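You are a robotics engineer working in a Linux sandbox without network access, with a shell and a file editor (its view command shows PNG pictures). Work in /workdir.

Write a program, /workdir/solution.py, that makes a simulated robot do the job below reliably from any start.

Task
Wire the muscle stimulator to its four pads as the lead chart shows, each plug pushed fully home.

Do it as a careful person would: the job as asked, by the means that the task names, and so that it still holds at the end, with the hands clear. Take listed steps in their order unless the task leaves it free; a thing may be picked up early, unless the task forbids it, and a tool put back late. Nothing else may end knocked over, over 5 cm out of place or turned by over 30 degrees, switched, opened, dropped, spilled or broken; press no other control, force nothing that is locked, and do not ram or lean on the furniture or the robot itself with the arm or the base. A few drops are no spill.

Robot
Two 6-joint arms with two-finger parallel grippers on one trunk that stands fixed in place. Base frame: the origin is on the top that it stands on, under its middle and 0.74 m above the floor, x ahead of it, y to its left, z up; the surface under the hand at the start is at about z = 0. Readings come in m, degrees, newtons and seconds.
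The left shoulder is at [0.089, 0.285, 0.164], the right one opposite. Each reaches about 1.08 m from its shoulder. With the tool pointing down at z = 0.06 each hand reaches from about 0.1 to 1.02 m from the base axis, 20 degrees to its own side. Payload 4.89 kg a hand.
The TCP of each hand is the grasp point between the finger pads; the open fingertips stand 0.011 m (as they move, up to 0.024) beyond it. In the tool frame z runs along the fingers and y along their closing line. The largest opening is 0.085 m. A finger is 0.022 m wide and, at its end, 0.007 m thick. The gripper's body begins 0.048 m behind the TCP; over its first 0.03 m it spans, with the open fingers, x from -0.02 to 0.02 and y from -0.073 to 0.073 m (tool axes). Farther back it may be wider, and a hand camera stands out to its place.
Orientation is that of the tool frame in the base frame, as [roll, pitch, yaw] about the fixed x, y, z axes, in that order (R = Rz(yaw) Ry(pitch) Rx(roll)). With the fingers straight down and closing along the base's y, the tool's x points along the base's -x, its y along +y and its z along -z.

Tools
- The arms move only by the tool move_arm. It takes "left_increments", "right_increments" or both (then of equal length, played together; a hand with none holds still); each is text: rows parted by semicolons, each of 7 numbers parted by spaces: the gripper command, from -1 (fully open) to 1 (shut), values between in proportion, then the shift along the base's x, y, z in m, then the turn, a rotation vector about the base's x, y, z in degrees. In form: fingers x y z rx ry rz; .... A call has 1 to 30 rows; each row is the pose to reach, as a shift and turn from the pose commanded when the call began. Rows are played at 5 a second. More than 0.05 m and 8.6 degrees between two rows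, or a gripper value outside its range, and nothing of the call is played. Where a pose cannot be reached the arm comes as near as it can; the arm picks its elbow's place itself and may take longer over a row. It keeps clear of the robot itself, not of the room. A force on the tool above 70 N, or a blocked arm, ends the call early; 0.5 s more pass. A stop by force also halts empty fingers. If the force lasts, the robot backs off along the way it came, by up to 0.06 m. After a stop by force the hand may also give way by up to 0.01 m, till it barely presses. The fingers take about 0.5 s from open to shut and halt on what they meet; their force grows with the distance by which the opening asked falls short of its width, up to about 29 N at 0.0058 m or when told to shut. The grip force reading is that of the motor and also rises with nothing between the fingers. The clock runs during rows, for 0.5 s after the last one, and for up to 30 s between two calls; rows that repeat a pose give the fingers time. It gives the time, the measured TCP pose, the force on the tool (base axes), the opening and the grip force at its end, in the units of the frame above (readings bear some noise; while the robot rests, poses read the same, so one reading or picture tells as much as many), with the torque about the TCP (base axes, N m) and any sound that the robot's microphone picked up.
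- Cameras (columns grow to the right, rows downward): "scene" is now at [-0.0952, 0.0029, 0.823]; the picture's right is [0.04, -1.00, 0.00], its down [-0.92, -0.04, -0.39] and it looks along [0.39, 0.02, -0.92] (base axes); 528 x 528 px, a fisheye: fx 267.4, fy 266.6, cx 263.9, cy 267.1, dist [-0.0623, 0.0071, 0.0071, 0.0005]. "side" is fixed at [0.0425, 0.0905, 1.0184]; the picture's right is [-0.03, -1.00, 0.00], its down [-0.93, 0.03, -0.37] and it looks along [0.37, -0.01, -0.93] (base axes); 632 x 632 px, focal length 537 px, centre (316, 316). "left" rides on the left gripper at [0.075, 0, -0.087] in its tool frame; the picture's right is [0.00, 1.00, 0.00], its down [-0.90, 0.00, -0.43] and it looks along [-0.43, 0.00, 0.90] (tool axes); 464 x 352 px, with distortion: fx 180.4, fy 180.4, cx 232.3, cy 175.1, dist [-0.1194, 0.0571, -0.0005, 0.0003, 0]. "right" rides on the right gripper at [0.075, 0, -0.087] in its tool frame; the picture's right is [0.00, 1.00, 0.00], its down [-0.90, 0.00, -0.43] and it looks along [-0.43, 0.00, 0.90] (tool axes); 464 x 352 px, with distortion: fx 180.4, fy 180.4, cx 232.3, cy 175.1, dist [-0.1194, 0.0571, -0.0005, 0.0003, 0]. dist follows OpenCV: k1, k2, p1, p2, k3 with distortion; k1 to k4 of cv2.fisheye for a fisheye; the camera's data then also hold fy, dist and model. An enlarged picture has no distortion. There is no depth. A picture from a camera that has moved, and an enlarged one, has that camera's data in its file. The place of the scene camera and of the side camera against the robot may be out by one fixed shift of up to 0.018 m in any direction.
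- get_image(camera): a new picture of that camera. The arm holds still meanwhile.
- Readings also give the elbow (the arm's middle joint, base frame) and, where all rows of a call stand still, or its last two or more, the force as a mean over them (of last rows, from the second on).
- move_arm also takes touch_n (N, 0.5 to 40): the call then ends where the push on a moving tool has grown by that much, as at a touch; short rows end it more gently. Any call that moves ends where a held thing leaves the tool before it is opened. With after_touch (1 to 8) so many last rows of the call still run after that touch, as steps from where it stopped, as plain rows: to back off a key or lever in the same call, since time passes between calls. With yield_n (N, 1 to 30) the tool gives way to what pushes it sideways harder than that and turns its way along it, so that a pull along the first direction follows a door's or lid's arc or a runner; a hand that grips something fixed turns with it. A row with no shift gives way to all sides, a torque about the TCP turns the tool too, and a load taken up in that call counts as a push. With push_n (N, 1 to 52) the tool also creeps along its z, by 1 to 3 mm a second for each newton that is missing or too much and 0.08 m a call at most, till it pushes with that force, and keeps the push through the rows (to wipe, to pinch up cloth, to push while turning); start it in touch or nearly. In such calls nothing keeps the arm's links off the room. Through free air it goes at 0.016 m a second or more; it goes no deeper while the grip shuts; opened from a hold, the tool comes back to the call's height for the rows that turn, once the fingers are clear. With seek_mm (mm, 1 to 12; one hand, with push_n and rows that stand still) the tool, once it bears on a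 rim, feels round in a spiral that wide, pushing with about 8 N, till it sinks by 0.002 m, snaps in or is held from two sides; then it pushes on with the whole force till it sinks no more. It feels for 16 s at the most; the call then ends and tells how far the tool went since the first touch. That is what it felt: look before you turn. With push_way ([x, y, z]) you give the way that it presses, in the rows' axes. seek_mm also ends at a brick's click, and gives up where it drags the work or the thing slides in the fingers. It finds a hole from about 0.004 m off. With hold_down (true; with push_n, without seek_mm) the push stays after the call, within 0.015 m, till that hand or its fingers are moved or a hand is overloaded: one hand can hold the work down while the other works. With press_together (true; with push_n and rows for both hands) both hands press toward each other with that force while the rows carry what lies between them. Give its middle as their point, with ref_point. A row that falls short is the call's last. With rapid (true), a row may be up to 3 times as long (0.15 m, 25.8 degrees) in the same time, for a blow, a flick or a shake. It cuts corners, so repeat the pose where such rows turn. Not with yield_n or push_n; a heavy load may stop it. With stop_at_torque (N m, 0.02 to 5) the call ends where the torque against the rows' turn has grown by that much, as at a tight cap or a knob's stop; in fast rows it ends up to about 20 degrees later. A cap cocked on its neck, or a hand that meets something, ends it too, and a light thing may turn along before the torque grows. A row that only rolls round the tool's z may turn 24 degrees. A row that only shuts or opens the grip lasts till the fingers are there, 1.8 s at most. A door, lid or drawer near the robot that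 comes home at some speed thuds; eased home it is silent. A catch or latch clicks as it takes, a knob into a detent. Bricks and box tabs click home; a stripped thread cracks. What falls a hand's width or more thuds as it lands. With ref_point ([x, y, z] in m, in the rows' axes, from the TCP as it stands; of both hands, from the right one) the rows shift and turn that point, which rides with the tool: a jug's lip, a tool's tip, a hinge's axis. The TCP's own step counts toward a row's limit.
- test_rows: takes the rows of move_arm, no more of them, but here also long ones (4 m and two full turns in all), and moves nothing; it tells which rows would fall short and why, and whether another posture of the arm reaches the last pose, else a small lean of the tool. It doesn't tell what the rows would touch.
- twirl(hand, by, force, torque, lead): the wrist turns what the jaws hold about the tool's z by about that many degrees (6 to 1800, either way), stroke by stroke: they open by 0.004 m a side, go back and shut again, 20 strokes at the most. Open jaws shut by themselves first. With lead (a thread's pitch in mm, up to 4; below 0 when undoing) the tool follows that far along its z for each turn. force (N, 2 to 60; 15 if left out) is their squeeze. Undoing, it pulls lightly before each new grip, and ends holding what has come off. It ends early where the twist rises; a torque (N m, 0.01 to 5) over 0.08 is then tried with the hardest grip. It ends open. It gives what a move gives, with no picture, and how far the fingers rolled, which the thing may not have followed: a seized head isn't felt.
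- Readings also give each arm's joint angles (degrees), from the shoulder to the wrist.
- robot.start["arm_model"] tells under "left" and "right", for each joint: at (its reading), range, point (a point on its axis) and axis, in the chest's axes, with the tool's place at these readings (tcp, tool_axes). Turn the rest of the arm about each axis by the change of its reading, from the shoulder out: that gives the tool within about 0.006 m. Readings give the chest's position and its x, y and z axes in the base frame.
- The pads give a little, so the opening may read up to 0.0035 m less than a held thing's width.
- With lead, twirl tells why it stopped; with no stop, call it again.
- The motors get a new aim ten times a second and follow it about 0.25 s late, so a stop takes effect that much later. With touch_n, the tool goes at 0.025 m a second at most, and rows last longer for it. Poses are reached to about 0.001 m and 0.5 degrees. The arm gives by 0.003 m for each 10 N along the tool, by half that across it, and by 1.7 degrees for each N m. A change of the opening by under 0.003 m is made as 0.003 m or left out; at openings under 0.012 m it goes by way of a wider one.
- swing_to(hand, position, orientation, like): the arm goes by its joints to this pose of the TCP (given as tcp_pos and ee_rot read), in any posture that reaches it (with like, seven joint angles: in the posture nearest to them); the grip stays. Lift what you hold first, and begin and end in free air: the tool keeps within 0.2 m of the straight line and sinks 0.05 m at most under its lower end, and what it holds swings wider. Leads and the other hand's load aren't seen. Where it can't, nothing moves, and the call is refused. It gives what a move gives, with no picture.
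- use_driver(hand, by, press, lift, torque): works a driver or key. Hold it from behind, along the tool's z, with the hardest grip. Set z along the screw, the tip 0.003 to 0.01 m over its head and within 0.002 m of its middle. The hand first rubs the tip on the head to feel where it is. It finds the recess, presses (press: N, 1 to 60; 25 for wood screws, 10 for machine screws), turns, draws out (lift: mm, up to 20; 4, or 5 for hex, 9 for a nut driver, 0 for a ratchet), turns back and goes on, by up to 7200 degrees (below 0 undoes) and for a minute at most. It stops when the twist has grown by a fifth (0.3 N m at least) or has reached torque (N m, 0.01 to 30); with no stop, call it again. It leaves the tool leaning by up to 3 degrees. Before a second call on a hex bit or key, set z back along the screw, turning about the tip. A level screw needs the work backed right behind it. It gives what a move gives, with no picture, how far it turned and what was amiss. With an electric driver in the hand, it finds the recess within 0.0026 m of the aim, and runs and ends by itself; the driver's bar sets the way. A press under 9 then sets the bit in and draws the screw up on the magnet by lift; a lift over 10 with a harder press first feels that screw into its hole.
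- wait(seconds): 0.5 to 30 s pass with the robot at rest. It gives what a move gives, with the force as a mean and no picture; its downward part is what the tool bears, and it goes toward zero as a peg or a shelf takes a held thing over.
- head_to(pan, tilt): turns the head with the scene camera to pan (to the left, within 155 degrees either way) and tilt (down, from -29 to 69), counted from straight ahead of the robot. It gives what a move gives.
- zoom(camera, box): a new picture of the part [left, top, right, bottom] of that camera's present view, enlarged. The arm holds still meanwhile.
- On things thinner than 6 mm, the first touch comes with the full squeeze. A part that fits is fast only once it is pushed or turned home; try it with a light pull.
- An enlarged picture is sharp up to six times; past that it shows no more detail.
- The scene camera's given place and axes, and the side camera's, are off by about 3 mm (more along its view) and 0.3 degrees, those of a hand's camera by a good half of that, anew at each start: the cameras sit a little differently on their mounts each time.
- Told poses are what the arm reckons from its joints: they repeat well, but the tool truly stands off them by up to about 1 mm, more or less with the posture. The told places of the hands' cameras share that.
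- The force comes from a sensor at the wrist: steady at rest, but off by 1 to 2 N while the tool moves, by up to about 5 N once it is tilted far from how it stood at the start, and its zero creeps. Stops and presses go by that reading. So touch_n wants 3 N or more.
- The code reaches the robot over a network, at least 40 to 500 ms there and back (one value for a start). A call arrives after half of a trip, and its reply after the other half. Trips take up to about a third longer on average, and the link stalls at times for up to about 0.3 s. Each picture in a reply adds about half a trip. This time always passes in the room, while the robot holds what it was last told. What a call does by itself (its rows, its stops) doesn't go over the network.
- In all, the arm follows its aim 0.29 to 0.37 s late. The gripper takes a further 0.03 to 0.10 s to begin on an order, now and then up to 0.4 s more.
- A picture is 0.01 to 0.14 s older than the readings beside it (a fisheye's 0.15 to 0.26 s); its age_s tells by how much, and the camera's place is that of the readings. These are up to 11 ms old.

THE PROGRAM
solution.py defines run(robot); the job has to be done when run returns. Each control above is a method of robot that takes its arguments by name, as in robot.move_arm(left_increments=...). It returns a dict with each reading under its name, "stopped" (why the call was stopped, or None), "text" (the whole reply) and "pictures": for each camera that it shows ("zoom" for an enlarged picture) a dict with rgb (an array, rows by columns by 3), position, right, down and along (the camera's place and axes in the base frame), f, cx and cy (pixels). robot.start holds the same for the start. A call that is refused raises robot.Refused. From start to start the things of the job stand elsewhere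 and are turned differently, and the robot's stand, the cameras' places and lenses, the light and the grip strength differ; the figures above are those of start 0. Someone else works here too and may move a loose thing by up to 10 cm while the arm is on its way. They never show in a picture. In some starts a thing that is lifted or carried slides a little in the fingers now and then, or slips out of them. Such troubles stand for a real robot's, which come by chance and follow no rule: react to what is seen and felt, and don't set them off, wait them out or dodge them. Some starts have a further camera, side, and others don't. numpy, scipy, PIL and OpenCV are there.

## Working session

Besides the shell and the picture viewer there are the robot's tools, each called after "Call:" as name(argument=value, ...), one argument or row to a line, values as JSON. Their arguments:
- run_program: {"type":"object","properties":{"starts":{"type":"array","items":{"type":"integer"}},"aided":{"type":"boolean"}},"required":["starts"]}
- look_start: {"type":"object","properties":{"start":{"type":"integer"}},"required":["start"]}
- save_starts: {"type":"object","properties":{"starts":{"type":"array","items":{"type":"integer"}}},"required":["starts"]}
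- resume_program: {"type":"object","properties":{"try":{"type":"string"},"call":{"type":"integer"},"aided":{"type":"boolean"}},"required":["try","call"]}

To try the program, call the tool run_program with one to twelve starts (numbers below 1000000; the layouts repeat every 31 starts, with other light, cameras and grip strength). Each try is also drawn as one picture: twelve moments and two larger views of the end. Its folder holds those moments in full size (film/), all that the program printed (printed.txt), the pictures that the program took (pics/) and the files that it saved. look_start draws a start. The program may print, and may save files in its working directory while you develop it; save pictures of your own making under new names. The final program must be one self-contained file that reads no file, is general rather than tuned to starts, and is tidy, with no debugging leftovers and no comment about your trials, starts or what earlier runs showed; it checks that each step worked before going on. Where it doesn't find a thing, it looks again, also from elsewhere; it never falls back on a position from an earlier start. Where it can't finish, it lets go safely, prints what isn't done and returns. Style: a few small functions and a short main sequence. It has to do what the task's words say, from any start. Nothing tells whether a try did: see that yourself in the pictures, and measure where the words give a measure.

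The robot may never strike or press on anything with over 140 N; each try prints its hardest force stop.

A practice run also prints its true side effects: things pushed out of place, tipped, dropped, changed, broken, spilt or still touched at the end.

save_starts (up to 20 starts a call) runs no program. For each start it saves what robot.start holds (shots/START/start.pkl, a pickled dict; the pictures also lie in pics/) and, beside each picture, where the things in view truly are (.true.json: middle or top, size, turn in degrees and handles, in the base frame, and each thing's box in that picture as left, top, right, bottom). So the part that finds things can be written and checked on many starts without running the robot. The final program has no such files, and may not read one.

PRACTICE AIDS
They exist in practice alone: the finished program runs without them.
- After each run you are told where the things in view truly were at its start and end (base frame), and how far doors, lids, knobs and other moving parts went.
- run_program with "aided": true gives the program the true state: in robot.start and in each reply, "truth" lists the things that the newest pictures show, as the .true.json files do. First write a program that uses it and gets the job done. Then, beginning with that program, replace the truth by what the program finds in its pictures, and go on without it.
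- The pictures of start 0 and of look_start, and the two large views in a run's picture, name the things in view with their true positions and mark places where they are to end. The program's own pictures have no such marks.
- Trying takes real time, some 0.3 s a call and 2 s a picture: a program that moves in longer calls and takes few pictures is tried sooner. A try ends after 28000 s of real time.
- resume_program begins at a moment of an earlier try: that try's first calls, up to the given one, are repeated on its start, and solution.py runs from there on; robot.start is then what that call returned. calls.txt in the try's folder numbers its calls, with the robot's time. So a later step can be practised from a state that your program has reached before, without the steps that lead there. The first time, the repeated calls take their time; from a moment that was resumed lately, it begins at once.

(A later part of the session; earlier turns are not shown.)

```bash
cd /workdir && cat src/p5_cords.py src/p6_main.py
```

```text
# ---------------------------------------------------------------- moving things out of the way

PINCH, GYRATION, FORECOURT = 0.02, 0.075, (-0.18, -0.05, -0.11, 0.11)
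FEET = [(SHOULDER * mirror * [1, 1, 0], 0.075) for mirror in MIRROR.values()] + [(0.02 * X, 0.045)]


def pinch_pose(spot, flip, lean, height=0.0):
    return grasp_pose(spot + [0, 0, 0, flip], lean, 0, height)


def is_plug(scene, lead, spot):
    return any(spot is plug for plug in scene.plugs[lead.colour])


def tip_pose(case, hand, stance, height):
    """TCP pose with one tip of the shut fingers this high over the stimulator's end on this hand's side."""
    side, (twist, lean, roll) = -MIRROR[hand][1], stance
    inward = heading(case[3] - side * 90)
    R = turn(inward, roll) @ turn(np.cross(inward, UP), lean) @ tool_axes(heading(case[3] + twist), -UP, 0)
    tip = R @ [-PAD_HALF * np.sign(R[2, 0].round(2)), -0.007 * np.sign(R[2, 1]), FINGERTIP]
    return placed(case, [0, side * (CASE[3] - 0.01), CASE_TOP + height]) - tip, R


def tip_options(scene, hand):
    """Costs and stances for tipping the stimulator with this hand, and the balls that then cover its arm."""
    found = []
    for stance in product((0, 180), (20, 35, 50), (0, -25, 25)):
        pose = tip_pose(scene.poses['output'], hand, stance, 0.02)
        if can_bear(scene, hand, pose) and clearance(scene, hand, shifted(pose, 0.08 * UP), alone=True) > 0.002:
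            found.append(((stance[1] + abs(stance[2])) / 5000, stance, arm_balls(hand, inverse(hand, pose))))
    return found


def lifting(hand, grasp, height=0.35):
    """Poses that draw the fingers back from a pinch, then raise them upright and clear of the arm's own base."""
    clear, top, base = backed(grasp, 0.09), at_height(grasp[0][:2], height), SHOULDER * MIRROR[hand]
    top[0] = max(top[0], base[0] + np.sqrt(max(0.27 ** 2 - (top[1] - base[1]) ** 2, 0)))
    upright = tool_axes(np.cross(UP, grasp[1][:, 1]), -UP, 0)
    return straight(grasp, clear, 0.03) + straight(clear, (top, upright), 0.03)


def pinches(scene, lead, places, onward, tipper=None):
    """Unlike ways (hand, spot, stance, note) of taking a lead at one of the (cost, spot, note) places, the best first.

    The hand also needs room at the poses that onward gives for it. If a hand has to tip the stimulator meanwhile,
    the other one takes the lead and leaves it room.
    """
    hands, tips = ([OTHER[tipper]], tip_options(scene, tipper)) if tipper else (MIRROR, [])
    stances = list(product((0, 180), (0, -20, 20), (0, -20, 20, -35, 35)))
    options = [(cost + (abs(lean) + abs(twist)) / 4000 + 0.004 * (spot[1] * MIRROR[hand][1] > 0.15)
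                + 0.02 * setbacks_at(lead, spot), (hand, spot, (flip + twist, lean), note))
               for (cost, spot, note), hand, (flip, twist, lean) in product(places, hands, stances)
               if setbacks_at(lead, spot) < 2]

    def gap(option):
        hand, spot, stance, note = option
        grasp, widths = pinch_pose(spot, *stance), (GAPE, 0.011) if is_plug(scene, lead, spot) else (PINCH, 0.006)
        least = grasp_room(scene, hand, lead.colour, spot, grasp, *widths)
        if least <= -0.002:
            return least
        poses = onward(hand, grasp, note)
        return min(least, room(scene, hand, *poses), 0.008 + arm_gaps(tips, hand, [grasp, *poses]).max() if tipper else 1)

    def alike(a, b):
        return a[0] == b[0] and near(a[1], [b[1]], 0.04) and heading(a[1][3] + a[2][0]) @ heading(b[1][3] + b[2][0]) > 0
    while choice := best_of(options, gap, least=-0.002):
        yield choice
        options = [pair for pair in options if not alike(pair[1], choice)]


def pinch(arm, scene, lead, spot, stance):
    """Take a lead between the fingertips. A plug keeps them too far apart to catch another cord as well."""
    thick = is_plug(scene, lead, spot)
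    arm.opening = GAPE if thick else PINCH
    travel(arm, scene, backed(pinch_pose(spot, *stance), 0.09))
    if thick:
        spot = sight(arm, lead.colour, spot, PLUG_RADIUS, partial(find_plugs, least=0.45))
    else:
        spot = sight(arm, lead.colour, spot, 0.0015, partial(find_cord, apart=0.003))
    come_down(arm, scene, pinch_pose(spot, *stance, -0.001), 0.0105)
    middle, others = spot[:3] + 0.003 * UP, [colour for colour in HUES if colour != lead.colour]
    if not thick and cord_beside(arm.look(middle, 4.5), middle, heading(spot[3] + stance[0]), others, (-0.016, 0.013), (0, PINCH / 2)):
        raise Trouble('another cord lies between the fingers')
    arm.take(scene.anchor(lead))
    if not 0.0012 < arm.width < 0.0135:
        raise Trouble('it is not in the fingers')
    arm.play([shifted(arm.told, 0.005 * UP)])


def pinned_by(scene, lead):
    """The end ('pad', 'output') whose thing may stand on the cord of a lead that lies as it was found; or None."""
    if lead.moved or lead.seated:
        return None
    hidden = scene.cover('output')
    onward = [(spot[:3] + t * heading(spot[3]))[:2] for spot in scene.cords[lead.colour] if near(spot, hidden, 0.025)
              for t in np.linspace(-0.12, 0.12, 25)]
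    marks, case = scene.marks[lead.colour], hidden if lead.snags else footprint(scene.poses['output'], CASE)
    if near(np.vstack([marks, *onward]), case, 0.008).any():
        return 'output'
    return 'pad' if near(marks, footprint(scene.poses['pad'], BOARD), 0.008).any() else None


def must_go(scene, lead):
    """Whether a loose lead lies under something, or where the hands need room before the outputs."""
    before = footprint(scene.poses['output'], FORECOURT)
    return bool(pinned_by(scene, lead)) or not lead.seated and near(scene.marks[lead.colour], before, 0.005).sum() > 50


def along_cord(start, spots, longest, limit):
    """The length of the shortest chain of links, each about in line with the cord, from a start to each spot."""
    poses = np.array([start, *spots])
    links = poses[:, None, :2] - poses[:, :2]
    lengths = np.linalg.norm(links, axis=-1)
    askew = abs(links[..., 0] * np.cos(np.radians(poses[:, 3])) + links[..., 1] * np.sin(np.radians(poses[:, 3]))) < 0.75 * lengths
    askew[0] &= np.isfinite(start[3])
    return dijkstra(lengths * ~(askew | askew.T) * (lengths < longest), indices=0, limit=limit)[1:]


def loose_end_places(scene, lead):
    """(cost, spot, hang) for lifting a half-wired lead; hang is the most cord that can lie beyond the spot."""
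    spots, plugs, anchor = scene.cords[lead.colour], scene.plugs[lead.colour], scene.anchor(lead)
    runs = 0.85 * along_cord(np.r_[scene.shadow(anchor), 0, np.nan], spots, 0.1, CORD)
    hangs = CORD - np.where(np.isfinite(runs), runs, distance_to(np.reshape(spots, (-1, 4)), [anchor]))
    for plug in plugs:
        hangs = np.minimum(hangs, 0.02 + along_cord(np.r_[placed(plug, -0.02 * X), plug[3]], spots, 0.032, 0.14))
    return [(0, plug, 0) for plug in plugs] + [(0.01 + hang / 6, spot, hang) for spot, hang in zip(spots, hangs) if hang < 0.3]


def lift_places(scene, lead, pinned):
    """(cost, spot, hang) for lifting a loose lead: mid-cord, but close to a plug if it has to be drawn from under something."""
    marks, plugs = scene.marks[lead.colour], scene.plugs[lead.colour]
    ends, places = [placed(plug, 0.005 * X)[:2] for plug in plugs] or [marks[marks[:, 0].argmin()]], []
    for spot in scene.cords[lead.colour] + plugs:
        hang = min(distance_to(spot, ends), CORD / 2)
        if not pinned:
            places.append(((CORD / 2 - hang) / 5, spot, hang))
        elif hang < 0.13:
            places.append(((abs(hang - 0.04) + abs(spot[1] - scene.poses[pinned][1])) / 5, spot, hang))
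    return places


def free_places(scene, lead, length, farthest):
    """(cost, place) pairs: free places for the plugs of a lead whose cord is laid out along the place's heading."""
    hard = np.vstack([scene.clutter] + [ring(foot, radius, 24)[0][:, :2] for foot, radius in FEET]
                     + [footprint(scene.poses[end], box)[:, :2] for end, (box, _) in SHAPES.items()])
    soft = np.vstack([marks for colour, marks in scene.marks.items() if colour != lead.colour]
                     + [footprint(scene.poses['output'], FORECOURT)[:, :2]] * (not lead.seated))
    xy = grid((0.14, -0.34), (0.56, 0.9), 0.025).reshape(-1, 2)
    yaws = np.arange(-180, 180, 15) if lead.seated else np.arange(-120, 121, 15)
    hole, costs = scene.hole(lead, next(iter(lead.seated), 'pad'))[0][:2], []
    far = np.linalg.norm(xy - hole, axis=1)
    parking = np.inf if not must_go(scene, lead) else 0.02 if scene.lies_away(lead) and not lead.moved else 0.15
    detour = np.where((far < farthest) & (scene.by_the_board(xy) | bool(lead.seated)), 0, parking)
    for yaw in yaws:
        if lead.seated:  # The cord should run on toward its seated end, and not double back over the plug.
            course = (1 - unit(hole - xy) @ heading(yaw)[:2]) / 30 + np.maximum(0.27 - far, 0) / 6
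        else:
            course = np.maximum(far - 0.25, 0) / 10 + abs(yaw) / 30000
        line = xy[:, None] + np.linspace(-0.035, length + 0.02, 10)[:, None] * heading(yaw)[:2]
        gaps = [distance_to(line, points, 0.1) for points in (hard, soft)]
        plugs, cord = np.minimum(*gaps)[:, :3].min(1), gaps[0].min(1)
        surveyed = inside(line[..., 0], line[..., 1], (0.07, 0.64, -0.46, min(scene.wall, 1) - 0.05)).all(1)
        costs.append(np.where((plugs > 0.025) & (cord > 0.015) & surveyed, detour, np.inf)
                     + np.maximum(0.075 - plugs, 0) + np.maximum(0.06 - cord, 0) / 2
                     + np.maximum(0.04 - gaps[1], 0).mean(1) / 3 + course)
    return sorted([(row[k], np.r_[spot, 0, yaws[k]]) for spot, row in zip(xy, np.transpose(costs))
                   for k in row.argsort()[:7:2] if row[k] < np.inf], key=lambda pair: pair[0])


def takeable(scene, place, grips):
    """The share of the plugs that one of these grips could take, of those that come to lie about at this place."""
    plugs = [place + [*aside * heading(place[3] + 90), 180 + twist]
             for aside, twist in ((-0.03, -33), (0.03, -16), (0, 0), (-0.03, 16), (0.03, 33))]
    return np.mean([any(winding(plug, hand, lean, final) < MOST_WINDING - 10
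                        and all(clearance(scene, hand, backed(plug_grasp(plug, lean), back)) > 0.003 for back in (0, 0.09))
                        for _, hand, lean, final in grips) for plug in plugs])


def landings(scene, lead, grips, start, places):
    """(cost, place) pairs: of the free places, some good ones near the start where the lead's plugs could be taken."""
    found = []
    for cost, place in places:
        if len(found) > 40 and cost > sorted(pair[0] for pair in found)[20]:
            break
        shares = np.array([takeable(scene, place, choices) for choices in grips.values()])
        tried = sum(near(place, [other], 0.06) and heading(place[3]) @ heading(other[3]) > 0.85 for other in lead.landings)
        if shares[0]:
            found.append((cost + 0.06 * (1 - shares).sum() + 0.03 * tried + distance_to(place, [start]) / 60, place))
    return found


def laying(drop):
    """The hand's way, from the place where a hanging plug is set down, that lays out the cord above it."""
    if drop < 0.35:
        return np.array([[0, 0, drop + 0.04], [drop + 0.02, 0, 0.034 if drop else 0.028]])
    return np.array([[0, 0.03, drop + 0.04], [0.22, 0.03, drop - 0.18], [0.22, -0.03, drop - 0.23], [CORD - drop, -0.03, 0.036]])


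def leashed(poses, anchor, reach):
    """The poses, each drawn toward the anchor, if there is one, till it is within this reach."""
    if anchor is None:
        return poses
    return [(anchor + (p - anchor) * min(reach / np.linalg.norm(p - anchor), 1), R) for p, R in poses]


def plan_carry(scene, lead, grips, hand, spot, stance, hang):
    """A place where a pinched lead's plugs can be taken, how high to lift it, and poses that lay it out there; or None."""
    grasp, anchor, reach = pinch_pose(spot, *stance), scene.anchor(lead), CORD - hang - 0.04
    drop = min(hang, 0.14) if lead.seated else CORD - hang
    tops = leashed([lifting(hand, grasp, z)[-1] for z in (min(drop + 0.21, 0.62), min(drop + 0.15, 0.54), 0.35)], anchor, reach)
    top, steps = next((pose for pose in tops if clearance(scene, hand, pose) > 0), tops[-1]), laying(drop)
    plug = min(scene.plugs[lead.colour], key=lambda plug: distance_to(spot, [plug]), default=None)
    if plug is None or hang > 0.15:
        sides = {90: 0, -90: 0}
    else:
        ahead = heading(plug[3]) if plug is spot else plug[:3] - spot[:3]
        facing = 180 * int(ahead @ heading(spot[3] + stance[0]) > 0)
        sides = {facing: 0} if hang < 0.02 else {facing: 0, facing - 45: 0.003, facing + 45: 0.003, 90: 0.01, -90: 0.01}

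    def corners(place, side):
        R = tool_axes(heading(place[3] + side), -UP, 0)
        return leashed([(p, R) for p in placed(place, [[*steps[0, :2], min(top[0][2], 0.54)], *steps])], anchor, reach)

    def poses(option):
        return [pose for a, b in zip([top, *corners(*option)], corners(*option)) for pose in straight(a, b, 0.025)]
    farthest = np.sqrt(max(reach ** 2 - drop ** 2, 0.22 ** 2)) if lead.seated else 1
    places = (pair for pair in free_places(scene, lead, steps[:, 0].max(), min(farthest, 0.42))
              if any(room(scene, hand, *corners(pair[1], side)) > 0.002 for side in sides))
    choice = best_of([(cost + sides[side] + abs((place[3] + side - spot[3] - stance[0] + 180) % 360 - 180) / 30000, (place, side))
                      for cost, place in landings(scene, lead, grips, spot, places) for side in sides],
                     lambda option: room(scene, hand, *poses(option)[::-2]))
    DEBUG.append(('landing', hand, spot, stance, hang, choice))
    return choice and (choice[0], top[0][2], poses(choice))


def plan_move(scene, lead, grips):
    """(hand, spot, stance, hang, place, height, poses) for carrying a lead to where its loose plugs can be taken."""
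    marks, pinned, anchor = scene.marks[lead.colour], pinned_by(scene, lead), scene.anchor(lead)
    if not len(marks):
        raise Trouble('it is not in view')
    places = loose_end_places(scene, lead) if lead.seated else lift_places(scene, lead, pinned)
    tipper = 'right' if marks[:, 1].mean() > scene.poses['output'][1] else 'left'

    def onward(hand, grasp, hang):
        return leashed(lifting(hand, grasp, 0.25 if lead.seated else 0.35)[::-3], anchor, CORD - hang)
    for choice in islice(pinches(scene, lead, places, onward, tipper if pinned == 'output' else None), 5):
        if carrying := plan_carry(scene, lead, grips, *choice):
            return *choice, *carrying
    raise Trouble('there is no room to move it')


def tip_up(arm, scene, stroke):
    """Bear on the stimulator's end on this arm's side and draw it outward, so that its other end comes up."""
    options, lifter = tip_options(scene, arm.hand), scene.arms[OTHER[arm.hand]]
    gaps = arm_gaps(options, lifter.hand, [lifter.pose, *lifting(lifter.hand, lifter.pose)[::-3]])
    choice = best_of([(cost, (stance, gap)) for (cost, stance, _), gap in zip(options, gaps)], lambda option: option[1],
                     least=-0.012)
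    if choice is None:
        raise Trouble('there is no room to tip the stimulator off it')
    arm.opening = 0
    travel(arm, scene, tip_pose(scene.poses['output'], arm.hand, choice[0], 0.1), least=-0.012)
    with suppress(Trouble):  # The other hand may hide it.
        locate(scene, 'output', arm.look(placed(scene.poses['output'], 0.04 * UP), 1.25))
    arm.bracing, drag = True, -stroke * MIRROR[arm.hand][1] * heading(scene.poses['output'][3] + 90)
    arm.go(tip_pose(scene.poses['output'], arm.hand, choice[0], 0.02), 0.02)
    bear_down(arm, 52)
    arm.play(straight(arm.told, shifted(arm.told, drag), 0.002))
    return drag


def move_lead(scene, lead, hand, spot, stance, hang, place, height, path):
    """Lift a lead, feeling whether it snags, and carry it to where its plugs can be taken."""
    arm, helper, tries = scene.arms[hand], scene.arms[OTHER[hand]], min(lead.snags, 2)
    pinned = pinned_by(scene, lead) == 'output'
    pinch(arm, scene, lead, spot, stance)
    drag = tip_up(helper, scene, 0.02 + 0.003 * tries) if pinned else None
    feel = {'touch_n': 5 + tries} if pinned or tries or lead.seated or is_plug(scene, lead, spot) else {}
    free = arm.play(leashed(lifting(hand, arm.told, height), arm.anchor, CORD - hang), 6, **feel)
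    if not free:
        lead.snags += 1
        arm.play(straight(arm.told, shifted(arm.taken_at, 0.015 * UP), 0.02), touch_n=6)
        let_go(arm, GAPE)
    if pinned:
        helper.play(straight(helper.told, shifted(helper.told, -0.75 * drag), 0.002))
        ease_off(helper)
        retire(helper, scene)
    if not free:
        raise Trouble('it does not come up freely')
    arm.follow(straight(arm.told, path[0], 0.025) + path[1:], **feel if lead.seated and hang else {})
    lead.moved = True
    lead.landings.append(place)
    let_go(arm, GAPE)


def foot_touched(scene, lead):
    """The foot of the robot that a lead lies against or very close to, or None."""
    for foot, radius in FEET:
        if near(scene.marks[lead.colour], scene.shadow(np.linspace(foot, foot + 0.1 * UP, 6)), radius + 0.022).sum() > 5:
            return foot
    return None


def choose_tug(scene, lead):
    """(hand, spot, stance, step) for drawing a lead's cord away from the robot's foot, and not away from its pad."""
    foot, marks, pad = foot_touched(scene, lead), scene.marks[lead.colour], scene.hole(lead, 'pad')[0]
    closest, places = marks[distance_to(marks, [foot]).argmin()], []
    for spot, veer, length in product(scene.cords[lead.colour], (0, -30, 30, -60, 60), (0.13, 0.1, 0.07)):
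        step = length * turn(UP, veer) @ unit(spot[:3] - foot) + 0.015 * UP
        before, after = distance_to(np.array([spot[:3], spot[:3] + step]), [pad])
        if near(spot, [closest], 0.17) and before > max(after - 0.03, 0.1):
            places.append((distance_to(spot, [closest]) / 5 + abs(veer) / 10000 + (0.13 - length) / 5, spot, step))
    for choice in pinches(scene, lead, places, lambda _, grasp, step: [shifted(grasp, share * step) for share in (0.5, 1)]):
        return choice
    raise Trouble('there is no room to take it')


def tug_cord(scene, lead, hand, spot, stance, step):
    """Draw a wired cord aside till it is taut, gently enough to leave its plugs in."""
    arm = scene.arms[hand]
    pinch(arm, scene, lead, spot, stance)
    arm.play(straight(arm.told, shifted(arm.told, step), 0.005), 30, touch_n=4)
    let_go(arm, PINCH)


def slid(case, aside, stroke):
    """Where a push on the stimulator's front, this far left of its middle, takes it."""
    turning = -stroke * aside / (GYRATION ** 2 + aside ** 2)
    return case + np.r_[(stroke + turning * aside) * heading(case[3]), np.degrees(turning)]


def plan_slide(scene):
    """(hand, pose, stroke) for sliding the stimulator back a little, if no hand fits between it and the robot.

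    Its outer end, which has nothing behind it, should go farthest. The inner hand lies along its front and cannot turn it.
    """
    case, first, options = scene.poses['output'], scene.first.poses['output'], []
    way, outer = heading(case[3]), np.sign(case[1] - scene.poses['pad'][1])
    blockers = np.vstack([scene.clutter, footprint(scene.poses['pad'], BOARD)[:, :2]])
    wanted = 0.245 - distance_to(placed(case, SOCKETS), [foot for foot, _ in FEET]).min()
    for hand, aside, stroke in product(MIRROR, outer * np.array([0.02, 0.04, 0.055, 0.07]), np.linspace(0.01, 0.06, 11)):
        end = slid(case, aside * (MIRROR[hand][1] != outer), stroke)
        turned = abs(end[3] - first[3]) + abs(end[3] - case[3])  # It may turn more than foreseen.
        if wanted < max(stroke, 0.024) or not near(end, [first], 0.044) or turned > 25 \
                or near(footprint(end, CASE), blockers, 0.003).any():
            continue
        outcome = abs(end[3] + 7 * outer) / 1000 - (end - case)[:3] @ way / 3 + abs(aside) / 50
        for lean, tilt, before in product((12, 7), range(-70, 71, 10), (0.03, 0.016)):
            R = tool_axes(way, turn(way, tilt) @ -UP, lean)
            pose = placed(case, [CASE[0] - before, aside, 0.042]) - R @ [PAD_HALF, 0, FINGERTIP], R
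            options.append((outcome + abs(tilt) / 20000 - lean / 3000 - before / 3, (hand, pose, stroke)))
    return best_of(options, lambda option: room(scene, option[0], option[1], backed(option[1], 0.06)), 0.01, -0.005)


def slide_back(scene, _, hand, pose, stroke):
    """Feel for the stimulator's front with shut fingers, and push it back by this stroke."""
    arm, way = scene.arms[hand], heading(scene.poses['output'][3])
    arm.opening = 0
    travel(arm, scene, backed(pose, 0.06), least=-0.01)
    arm.go(pose, 0.02, touch_n=6)
    arm.play(straight(arm.told, shifted(arm.told, 0.06 * way), 0.003), touch_n=4)
    if 'force' not in (arm.stopped or ''):
        raise Trouble('the stimulator is not where it was')
    arm.go(shifted(arm.told, (stroke + 0.002) * (way + 0.1 * UP)), 0.003, touch_n=35)


# ---------------------------------------------------------------- the job

MOST_STEPS, MOST_TUGS = 90, 4


def open_work(scene):
    """The leads that are not wired or lie against the robot, the most urgent first.

    The pads nearer the stimulator come first, so that no cord arches over a pad that is still empty.
    But no further lead is fetched while two lie loose by the board.
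    """
    crowded = sum(len(lead.seated) < 2 and not scene.lies_away(lead) for lead in scene.leads) > 1

    def urgency(lead):
        away = scene.lies_away(lead)
        return lead.tries // 5, not lead.seated, not must_go(scene, lead), crowded and away, -PADS[lead.pad, 1], away, lead.output
    return sorted([lead for lead in scene.leads
                   if lead.undone() or lead.tugs < MOST_TUGS and foot_touched(scene, lead) is not None], key=urgency)


def plan_step(scene, lead):
    """What to do next for a lead: the place that is concerned, the action and its further arguments."""
    if not lead.undone():
        lead.tugs += 1
        choice = choose_tug(scene, lead)
        return choice[1], tug_cord, choice
    case, loose = scene.poses['output'], [end for end in THINGS if end not in lead.seated]
    for end in lead.undone():
        if end in lead.seated and setbacks_at(lead, scene.hole(lead, end)[0]) < 4:
            return scene.hole(lead, end)[0], push_again, [end]
    if not loose:
        raise Trouble('its plug does not go home')
    if not setbacks_at(lead, case) and (choice := plan_slide(scene)):
        return case, slide_back, choice
    grips = {end: usable_grips(scene, lead, end) for end in loose}
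    if choice := choose_plug(scene, lead, grips):
        return choice[0], plug_in, choice
    choice = plan_move(scene, lead, grips)
    return choice[1], move_lead, choice


def put_back(arm, scene):
    arm.play(straight(arm.told, shifted(arm.told, 0.03 * UP), 0.02))
    travel(arm, scene, shifted(arm.taken_at, 0.04 * UP), step=0.03)
    arm.play(straight(arm.told, shifted(arm.taken_at, 0.003 * UP), 0.005), touch_n=6)


def withdraw(scene):
    """Put back what a hand still holds, lift the hands clear and park both arms."""
    arms = sorted(scene.arms.values(), key=lambda arm: not arm.bracing)
    for arm in arms:
        if arm.taken_at is not None and arm.width > 0.001 and not arm.docked:
            with suppress(Trouble):
                put_back(arm, scene)
        if arm.bracing:
            ease_off(arm)
        elif arm.opening == 0 or arm.pose[0][2] < 0.1:
            let_go(arm)
    for arm in arms + arms:
        if abs(arm.q - PARK).max() > 3:
            with suppress(Trouble):
                retire(arm, scene)


def calibrate(head, scene):
    """Correct the hand cameras' places by the fingers, and the head camera's by where a hand camera sees the board."""
    for arm in scene.arms.values():
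        arm.lens_shift -= finger_middle(arm.look(arm.pose[0], 3), arm.pose, arm.width, 0.007)
        DEBUG.append(('lens', arm.lens_shift))
    head.calibrated, lead = True, scene.leads[0]
    _, hand, lean, _ = usable_grips(scene, lead, 'pad')[0]
    try:
        carry(scene.arms[hand], scene, lead, 'pad', planned_hold(lean))
    finally:
        withdraw(scene)
    board = scene.poses['pad']
    if locate(scene, 'pad', head.look(footprint(board, 1.25 * np.array(BOARD)))):
        head.correct(at_height(board[:2], 0) - scene.poses['pad'][:3])
        DEBUG.append(('shift', head.shift))


def take_step(scene):
    """Do one step for the most urgent lead that allows one."""
    for lead in open_work(scene):
        try:
            place, action, arguments = plan_step(scene, lead)
        except Trouble as trouble:
            print(f'{lead.colour} lead: {trouble}')
            continue
        DEBUG.append(('state', {l.colour: list(l.seated) for l in scene.leads}))
        DEBUG.append(('work', lead.colour, lead.undone(), action.__name__, place, arguments[1:] if action is plug_in else arguments[2:] if action in (slide_back, tug_cord) else ''))
        lead.tries += 1
        try:
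            action(scene, lead, *arguments)
        except Trouble as trouble:
            print(f'{lead.colour} lead: {trouble}')
            lead.setbacks.append(place[:2])
        return withdraw(scene)
    for lead in scene.leads:
        lead.setbacks.clear()
    raise Trouble('no lead can be worked on')


def clear_the_view(arms):
    """Raise the arms that are not parked, then swing them to where they park."""
    arms = [arm for arm in arms.values() if abs(arm.q - PARK).max() > 3]
    for arm in arms:
        arm.opening = GAPE
        arm.play(swung(arm.hand, arm.q, np.r_[arm.q[0], PARK[1:]], 0.045))
    for arm in arms:
        arm.play(swung(arm.hand, arm.q, PARK, 0.045))


def report(leads):
    """Print what is left undone."""
    ends = [f'the {lead.colour} lead into {f"pad {lead.letter}" if end == "pad" else f"output {lead.output + 1}"}'
            for lead in leads for end in lead.undone()]
    print('Not done:', ', '.join(ends) or ('a cord still lies against the robot' if leads else 'none of the wiring'))


def run(robot):
    arms, head, leads = {hand: Arm(robot, hand) for hand in MIRROR}, Head(robot), []
    pans = [0, 15, -15, 30, 0, 8]
    head.aim(pans.pop(0))
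    for _ in range(MOST_STEPS):
        try:
            clear_the_view(arms)
            leads = leads or read_wiring(head)
            scene = survey(head, arms, leads)
            if not head.calibrated:
                calibrate(head, scene)
            elif open_work(scene):
                take_step(scene)
            else:
                return
        except Trouble as trouble:
            print(trouble)
            if not pans:
                break
            head.aim(pans.pop(0))
    report(leads)
```

```bash
cd /workdir && cat devtail.py build.sh wk.sh seg.sh sv.py zz.py ed.py pre.py t15.py; ls runs | tail -30
```

```text
# ---- dev wrapper
import pickle, time, sys
np.set_printoptions(precision=4, suppress=True, linewidth=220)
_LOG = open('log.txt', 'w', buffering=1)
class _D(list):
    def append(self, x):
        print('   ', x, file=_LOG)
        if type(x) is tuple and type(x[0]) is str and x[0] == 'work':
            _W.append((x[1], x[3]))
            if len(_W) > 45 or len(_W) > 5 and len(set(_W[-6:])) == 1: raise SystemExit
_W = []
DEBUG = _D()
class _Spy:
    def __init__(s, r): s.r, s.start, s.Refused, s.n, s.calls, s.last, s.t0 = r, r.start, r.Refused, 0, 0, r.start, time.time()
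    def __getattr__(s, name):
        def call(**kw):
            out = getattr(s.r, name)(**kw); s.calls += 1
            f = sys._getframe(1); who = []
            while f and len(who) < 4:
                if f.f_code.co_name not in ('play', 'follow', 'go', '<listcomp>', 'call', '<lambda>'): who.append(f.f_code.co_name)
                f = f.f_back
            who = '<'.join(who[:3])
            if name == 'move_arm':
                s.last = out; h = 'left' if 'left_increments' in kw else 'right'
                print(s.calls, f"t{out['t']:.0f}", who, h[0], np.array(out[h+'_tcp_pos']), np.round(out[h+'_ee_rot']).astype(int).tolist(), 'F', out[h+'_wrist_force'], 'w', out[h+'_width'], out[h+'_finger_force'], ('oF '+str(out[OTHER[h]+'_wrist_force'])) if np.abs(out[OTHER[h]+'_wrist_force']).max()>4 else '', [l for l in out['text'].split('\n') if 'sound' in l or 'click' in l or 'thud' in l or 'hear' in l or 'hardest' in l] or '', (out['stopped'] or '')[:90].replace('stopped in ','').replace('the force on the tool changed by as much as was asked','TOUCH'), file=_LOG)
            elif name == 'zoom':
                pic = out['pictures']['zoom']; s.n += 1
                pickle.dump({'pic': pic, 'who': who, 'cam': kw['camera'], 'truth': out.get('truth'), 'read': {k: v for k, v in s.last.items() if k not in ('pictures', 'truth', 'arm_model')}}, open(f'z{s.n:03d}.pkl', 'wb'))
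                print(s.calls, f'z{s.n:03d}', who, kw['camera'], f'real {time.time()-s.t0:.0f}', file=_LOG)
            return out
        return call
_run = globals().get('trial') or run
_print = print
def print(*a, **k):
    _print(*a, **k)
    if 'file' not in k:
        _print('##', *a, file=_LOG); _N.append(1)
        if len(_N) > 20 and _run is _real: raise SystemExit
_N, _real = [], run
def run(robot):
    for h in MIRROR:
        if h not in robot.start['pictures']: robot.start['pictures'][h] = robot.get_image(camera=h)['pictures'][h]
    with suppress(SystemExit): _run(_Spy(robot))
#!/bin/bash
# build.sh [final | trialfile]
cd /workdir
if [ "$1" = final ]; then cat src/p[0-8]*.py | grep -v DEBUG | cat -s > /dev/null; python strip.py; else cat src/p[0-8]*.py $1 devtail.py > solution.py; fi
python -m py_compile solution.py
#!/bin/bash
for r in "$@"; do echo == $r; grep -E "^##|'work'" runs/$r/log.txt | sed -E "s/array//g; s/np.float64//g; s/ +/ /g; s/'//g" | awk '/work/{n++; printf "%d", n} {print}' | cut -c1-130; done
#!/bin/bash
# seg.sh run k [k2] : log of the k-th work item
a=$(grep -n "'work'" runs/$1/log.txt | sed -n "$2p" | cut -d: -f1); k2=${3:-$2}; b=$(grep -n "'work'" runs/$1/log.txt | sed -n "$((k2+1))p" | cut -d: -f1)
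sed -n "$a,$((${b:-99999}-1))p" runs/$1/log.txt | grep -v -E "look_over|^    \('(pad|output)', np|'gap'.*\(0.0\)" | sed -E "s/<take_step//; s/<run//g; s/array//g; s/np.float64//g; s/the commanded pose.*//; s/\['hardest[^]]*\]//; s/ +/ /g" | cut -c1-${W:-200}
# sv.py run item... : top views of the surveys before these work items
from tv1 import *
import re
def state(run,k):
    L=open(f'runs/{run}/log.txt').read().split('\n'); W=[i for i,l in enumerate(L) if "'work'" in l]+[len(L)-1]; i=W[k-1]
    Zs=[(j,int(re.search(r' z(\d+)',L[j]).group(1))) for j in range(i) if 'look<look_over<survey' in L[j]][-3:]
    if "'state'" in L[i-1] or i==len(L)-1 and any("'state'" in l for l in L):
        return scene_of(run,Zs[0][1],eval(L[i-1].strip())[1] if "'state'" in L[i-1] else {c:['pad','output'] for c in HUES})
    seated={}; end=None; fl=0
    for l in L[Zs[0][0]:i]:
        if "('flat'" in l:
            y=eval(re.search(r'array\((\[.*\])\)',l).group(1)); end=y
        m=re.search(r"'seat', '(\w+)', ([-\d.]+)",l)
        if m and float(m.group(2))>0.4: seated.setdefault(m.group(1),[]).append(end)
    sc,pics=scene_of(run,Zs[0][1])
    seated={c:['pad' if abs(y[1]-sc.poses['pad'][1])<0.05 else 'output' for y in v] for c,v in seated.items()}
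    return scene_of(run,Zs[0][1],seated)
if __name__=='__main__':
    ims=[]; run=sys.argv[1]
    for a in sys.argv[2:]:
        if ':' in a: run,a=a.split(':')
        sc,pics=state(run,int(a)); im=draw(sc,pics)[20:,70:680].copy(); cv2.putText(im,f'{run} {a}',(3,14),0,0.5,(255,255,0),1); ims.append(im)
    show(ims,2 if len(ims)<7 else 3)
import sys,pickle,cv2,numpy as np
run=sys.argv[1]; cols=int(sys.argv[2]); sc=float(sys.argv[3]); ims=[]
for n in sys.argv[4:]:
    r=run
    if ':' in n: r,n=n.split(':')
    im=pickle.load(open(f'runs/{r}/z{int(n):03d}.pkl','rb'))['pic']['rgb']; im=cv2.resize(im,None,fx=sc,fy=sc,interpolation=cv2.INTER_AREA); cv2.putText(im,n,(3,14),0,0.5,(255,0,255),1); ims.append(im)
H=max(i.shape[0] for i in ims);W=max(i.shape[1] for i in ims)
ims=[cv2.copyMakeBorder(i,0,H-i.shape[0]+2,0,W-i.shape[1]+2,0) for i in ims]
while len(ims)%cols: ims.append(ims[0]*0)
cv2.imwrite('v/m.png',np.vstack([np.hstack(ims[i:i+cols]) for i in range(0,len(ims),cols)])[...,::-1])
def edit(name, *pairs):
    s=open(f'src/{name}').read()
    for a,b in pairs:
        assert s.count(a)==1,(name,a[:60],s.count(a))
        s=s.replace(a,b)
    open(f'src/{name}','w').write(s)
def between(name,a,b,new):
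    s=open(f'src/{name}').read(); i=s.index(a); j=s.index(b,i) if b else len(s)
    open(f'src/{name}','w').write(s[:i]+new+s[j:])

def read_wiring(head):
    head.chart = look_at_chart(head)
    leads = [Lead('red',0,'C',2),Lead('blue',1,'B',1),Lead('yellow',2,'D',3),Lead('green',3,'A',0)]
    for l in leads:
        l.seated = set(PRESET.get(l.colour, ('pad', 'output'))); l.snapped = set(l.seated); l.moved = bool(l.seated); l.gaps = {e: 0 for e in l.seated}
    return leads

def read_wiring(head):
    head.chart = look_at_chart(head)
    leads = [Lead('red',0,'C',2),Lead('blue',1,'B',1),Lead('yellow',2,'D',3),Lead('green',3,'A',0)]
    for l in leads:
        l.seated = set(PRESET.get(l.colour, ('pad', 'output'))); l.snapped = set(l.seated); l.moved = bool(l.seated); l.gaps = {e: 0 for e in l.seated}
    return leads
PRESET = {'blue': ['pad']}
040_start12
041_start12
042_start13
042_start15
042_start16
042_start18
042_start45
042_start51
043_start13
044_start13
045_start13
045_start36
045_start37
045_start44
045_start50
045_start82
046_start113
046_start32
046_start35
046_start40
046_start41
046_start76
047_start107
047_start144
048_start21
048_start22
048_start23
048_start24
048_start25
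048_start26
```

```bash
cd /workdir && ./wk.sh 048_start21 048_start23 048_start25 048_start24; ls runs/048_start21 | grep -v '^z' | head
```

```text
== 048_start21
1 (work, red, [pad, output], slide_back, ([0.318, 0.44 , 0. , 3. ]), ((0.03),))
2 (work, red, [pad, output], slide_back, ([ 0.338, 0.44 , 0. , -6. ]), ((0.019999999999999997),))
3 (work, red, [pad, output], move_lead, ([ 0.198 , 0.1585, 0. , 160. ]), )
4 (work, blue, [pad, output], move_lead, ([ 0.2325, 0.1195, 0.008 , 160. ]), )
5 (work, green, [pad, output], move_lead, ([ 0.363 , 0.6115, 0. , 150. ]), )
6 (work, red, [pad, output], plug_in, ([ 0.138, 0.076, 0. , 130. ]), (pad, left, 42))
7 (work, red, [output], move_lead, ([0.2745, 0.0565, 0. , 0. ]), )
8 (work, red, [output], plug_in, ([ 0.249, 0.022, 0. , 250. ]), (output, left, 7))
9 (work, green, [pad, output], plug_in, ([ 0.396 , 0.1615, 0. , 50. ]), (pad, left, 48))
10 (work, green, [output], move_lead, ([ 0.4395, 0.154 , 0. , 40. ]), )
11 (work, green, [output], plug_in, ([ 0.1755, -0.023 , 0. , 200. ]), (output, right, 7))
12 (work, blue, [pad, output], plug_in, ([ 0.348 , 0.1105, 0. , 100. ]), (pad, left, 36))
13 (work, blue, [output], plug_in, ([ 0.2295, -0.035 , 0. , 150. ]), (output, left, -5))
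14 (work, red, [], tug_cord, ([ 0.1965, 0.5455, 0. , 40. ]), ((200, 35), ([0.0976, 0.0218, 0.015 ])))
## red lead: the red lead is not where it was
15 (work, red, [], tug_cord, ([ 0.2205, 0.5575, 0. , 10. ]), ((20, -20), ([0.0983, 0.0184, 0.015 ])))
## red lead: the red lead is not where it was
16 (work, red, [], tug_cord, ([ 0.1965, 0.5455, 0. , 40. ]), ((200, 35), ([0.0976, 0.0218, 0.015 ])))
## red lead: the red lead is not where it was
## red lead: there is no room to take it
17 (work, yellow, [pad, output], move_lead, ([ 0.6 , 0.7495, 0. , 20. ]), )
18 (work, yellow, [pad, output], plug_in, ([ 0.228, -0.029, 0. , 190. ]), (pad, left, 42))
19 (work, yellow, [output], move_lead, ([ 0.27 , -0.0275, 0. , 270. ]), )
20 (work, yellow, [output], plug_in, ([ 0.147, -0.068, 0. , 250. ]), (output, left, -12))
== 048_start23
1 (work, red, [pad, output], plug_in, ([ 0.2295, -0.029 , 0. , 180. ]), (pad, right, 48))
2 (work, red, [output], plug_in, ([ 0.237 , -0.0695, 0. , 270. ]), (output, left, -12))
3 (work, green, [pad, output], move_lead, ([ 0.417, 0.631, 0. , 70. ]), )
4 (work, green, [pad, output], plug_in, ([ 0.2385, -0.074 , 0. , 170. ]), (pad, right, 36))
5 (work, green, [output], plug_in, ([ 0.2265, -0.0215, 0. , 250. ]), (output, right, 7))
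6 (work, blue, [pad, output], plug_in, ([ 0.066, -0.059, 0. , 170. ]), (pad, left, 48))
7 (work, blue, [output], plug_in, ([ 0.0615, -0.113 , 0. , 220. ]), (output, right, 7))
8 (work, yellow, [pad, output], move_lead, ([ 0.4365, 0.598 , 0. , 60. ]), )
9 (work, yellow, [pad, output], plug_in, ([ 0.2565, -0.071 , 0. , 190. ]), (pad, right, 55))
10 (work, yellow, [output], plug_in, ([ 0.261, -0.155, 0. , 280. ]), (output, right, 16))
11 (work, yellow, [], tug_cord, ([ 0.1815, 0.367 , 0. , 170. ]), ((0, 35), ([ 0.0078, -0.0696, 0.015 ])))
## yellow lead: the yellow lead is not where it was
12 (work, yellow, [], tug_cord, ([ 0.1815, 0.367 , 0. , 170. ]), ((0, 35), ([ 0.0078, -0.0696, 0.015 ])))
## yellow lead: another cord lies between the fingers
13 (work, yellow, [], tug_cord, ([ 0.123 , 0.2605, 0.008 , 130. ]), ((180, 0), ([ 0.0477, -0.1208, 0.0211])))
## yellow lead: the yellow lead is not where it was
14 (work, yellow, [], tug_cord, ([ 0.123 , 0.2605, 0.008 , 130. ]), ((180, 0), ([ 0.0477, -0.1208, 0.0211])))
## yellow lead: the yellow lead is not where it was
== 048_start25
1 (work, red, [pad, output], slide_back, ([0.322, 0.506, 0. , 9. ]), ((0.024999999999999998),))
2 (work, red, [pad, output], plug_in, ([ 0.084 , 0.0625, 0. , 150. ]), (pad, left, 36))
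3 (work, red, [output], plug_in, ([ 0.0975, 0.1225, 0. , 210. ]), (output, left, 7))
## red lead: the right hand does not bear on the stimulator
4 (work, red, [output], push_again, ([0.2836, 0.571 , 0.036 ]), )
## red lead: the red plug is not in the fingers
5 (work, red, [output], move_lead, ([ 0.234, 0.55 , 0. , 130. ]), )
6 (work, red, [output], plug_in, ([0.5175, 0.5635, 0. , 0. ]), (output, left, -5))
## red lead: the muscle stimulator is not where it should be
7 (work, red, [output], plug_in, ([ 0.5145, 0.562 , 0. , 350. ]), (output, left, 7))
8 (work, green, [pad, output], move_lead, ([0.2535, 0.6715, 0. , 0. ]), )
## green lead: the left arm did not get there: None
9 (work, blue, [pad, output], move_lead, ([ 0.3165, 0.1285, 0. , 140. ]), )
10 (work, green, [pad, output], move_lead, ([ 0.372, 0.679, 0. , 170. ]), )
## green lead: the green lead is not where it was
11 (work, green, [pad, output], move_lead, ([ 0.411 , 0.6685, 0. , 160. ]), )
## green lead: the green lead is not where it was
12 (work, green, [pad, output], move_lead, ([0.297, 0.679, 0. , 0. ]), )
## green lead: the green lead is not where it was
13 (work, green, [pad, output], move_lead, ([0.3285, 0.6775, 0. , 0. ]), )
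## green lead: the green lead is not where it was
14 (work, blue, [pad, output], plug_in, ([ 0.147 , 0.0565, 0. , 170. ]), (pad, left, 48))
15 (work, blue, [output], plug_in, ([ 0.2355, 0.112 , 0. , 210. ]), (output, left, 7))
16 (work, yellow, [pad, output], move_lead, ([ 0.516 , 0.8005, 0. , 30. ]), )
17 (work, yellow, [pad, output], move_lead, ([ 0.531, -0.005, 0. , 90. ]), )
18 (work, yellow, [pad, output], plug_in, ([ 0.2235, 0.0415, 0. , 170. ]), (pad, left, 42))
19 (work, yellow, [output], plug_in, ([ 0.3435, 0.0865, 0. , 350. ]), (output, right, -20))
## yellow lead: there is no room to put its plug in
20 (work, yellow, [output], move_lead, ([ 0.309 , 0.0925, 0. , 170. ]), )
21 (work, yellow, [output], plug_in, ([ 0.375 , 0.0355, 0. , 300. ]), (output, left, 7))
22 (work, green, [pad, output], move_lead, ([ 0.2175, 0.673 , 0. , 180. ]), )
23 (work, green, [pad, output], move_lead, ([ 0.369 , 0.1555, 0. , 60. ]), )
24 (work, green, [pad, output], plug_in, ([ 0.2325, 0.0535, 0. , 170. ]), (pad, left, 42))
25 (work, green, [output], plug_in, ([ 0.306, 0.007, 0. , 220. ]), (output, left, -5))
## green lead: the green plug is not where it should be
26 (work, green, [output], plug_in, ([ 0.312, 0.013, 0. , 210. ]), (output, left, -12))
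== 048_start24
1 (work, red, [pad, output], slide_back, ([ 0.296, 0.458, 0. , 18. ]), ((0.045),))
2 (work, red, [pad, output], move_lead, ([ 0.537, 0.073, 0. , 140. ]), )
3 (work, red, [pad, output], plug_in, ([ 0.3555, 0.0325, 0. , 270. ]), (pad, right, 48))
4 (work, red, [output], move_lead, ([ 0.51 , 0.0685, 0. , 320. ]), )
5 (work, red, [output], plug_in, ([ 0.4095, 0.127 , 0. , 300. ]), (output, left, -12))
6 (work, green, [pad, output], move_lead, ([ 0.345 , 0.7045, 0. , 90. ]), )
7 (work, yellow, [pad, output], move_lead, ([ 0.2565, 0.6955, 0. , 120. ]), )
8 (work, green, [pad, output], plug_in, ([ 0.4575, 0.0955, 0. , 120. ]), (pad, left, 55))
9 (work, green, [output], move_lead, ([ 0.4185, 0.085 , 0. , 100. ]), )
## green lead: another cord lies between the fingers
10 (work, green, [output], move_lead, ([ 0.4125, 0.1165, 0. , 90. ]), )
## green lead: another cord lies between the fingers
11 (work, green, [output], move_lead, ([ 0.414 , 0.1105, 0. , 90. ]), )
## green lead: another cord lies between the fingers
## green lead: there is no room to move it
12 (work, blue, [pad, output], plug_in, ([ 0.111 , 0.0265, 0. , 200. ]), (pad, left, 48))
13 (work, green, [output], move_lead, ([ 0.402 , 0.1735, 0. , 90. ]), )
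14 (work, green, [output], move_lead, ([0.447 , 0.2155, 0. , 0. ]), )
15 (work, blue, [output], plug_in, ([ 0.1215, -0.032 , 0. , 200. ]), (output, right, 7))
16 (work, yellow, [pad, output], plug_in, ([ 0.3555, 0.13 , 0. , 120. ]), (pad, left, 48))
## yellow lead: a cord lies across its plug
17 (work, yellow, [pad, output], move_lead, ([ 0.591 , 0.0835, 0. , 120. ]), )
18 (work, yellow, [pad, output], plug_in, ([ 0.3195, -0.038 , 0. , 150. ]), (pad, left, 36))
19 (work, yellow, [output], plug_in, ([ 0.384 , 0.0835, 0. , 190. ]), (output, left, -20))
## yellow lead: a cord lies across its plug
20 (work, yellow, [output], move_lead, ([ 0.4275, 0.0835, 0. , 160. ]), )
21 (work, yellow, [output], plug_in, ([ 0.492 , 0.0865, 0. , 20. ]), (output, left, 16))
22 (work, green, [output], plug_in, ([ 0.3825, 0.0115, 0. , 260. ]), (output, right, 7))
calls.txt
film
film.png
log.txt
pics
printed.txt
solution.py
```

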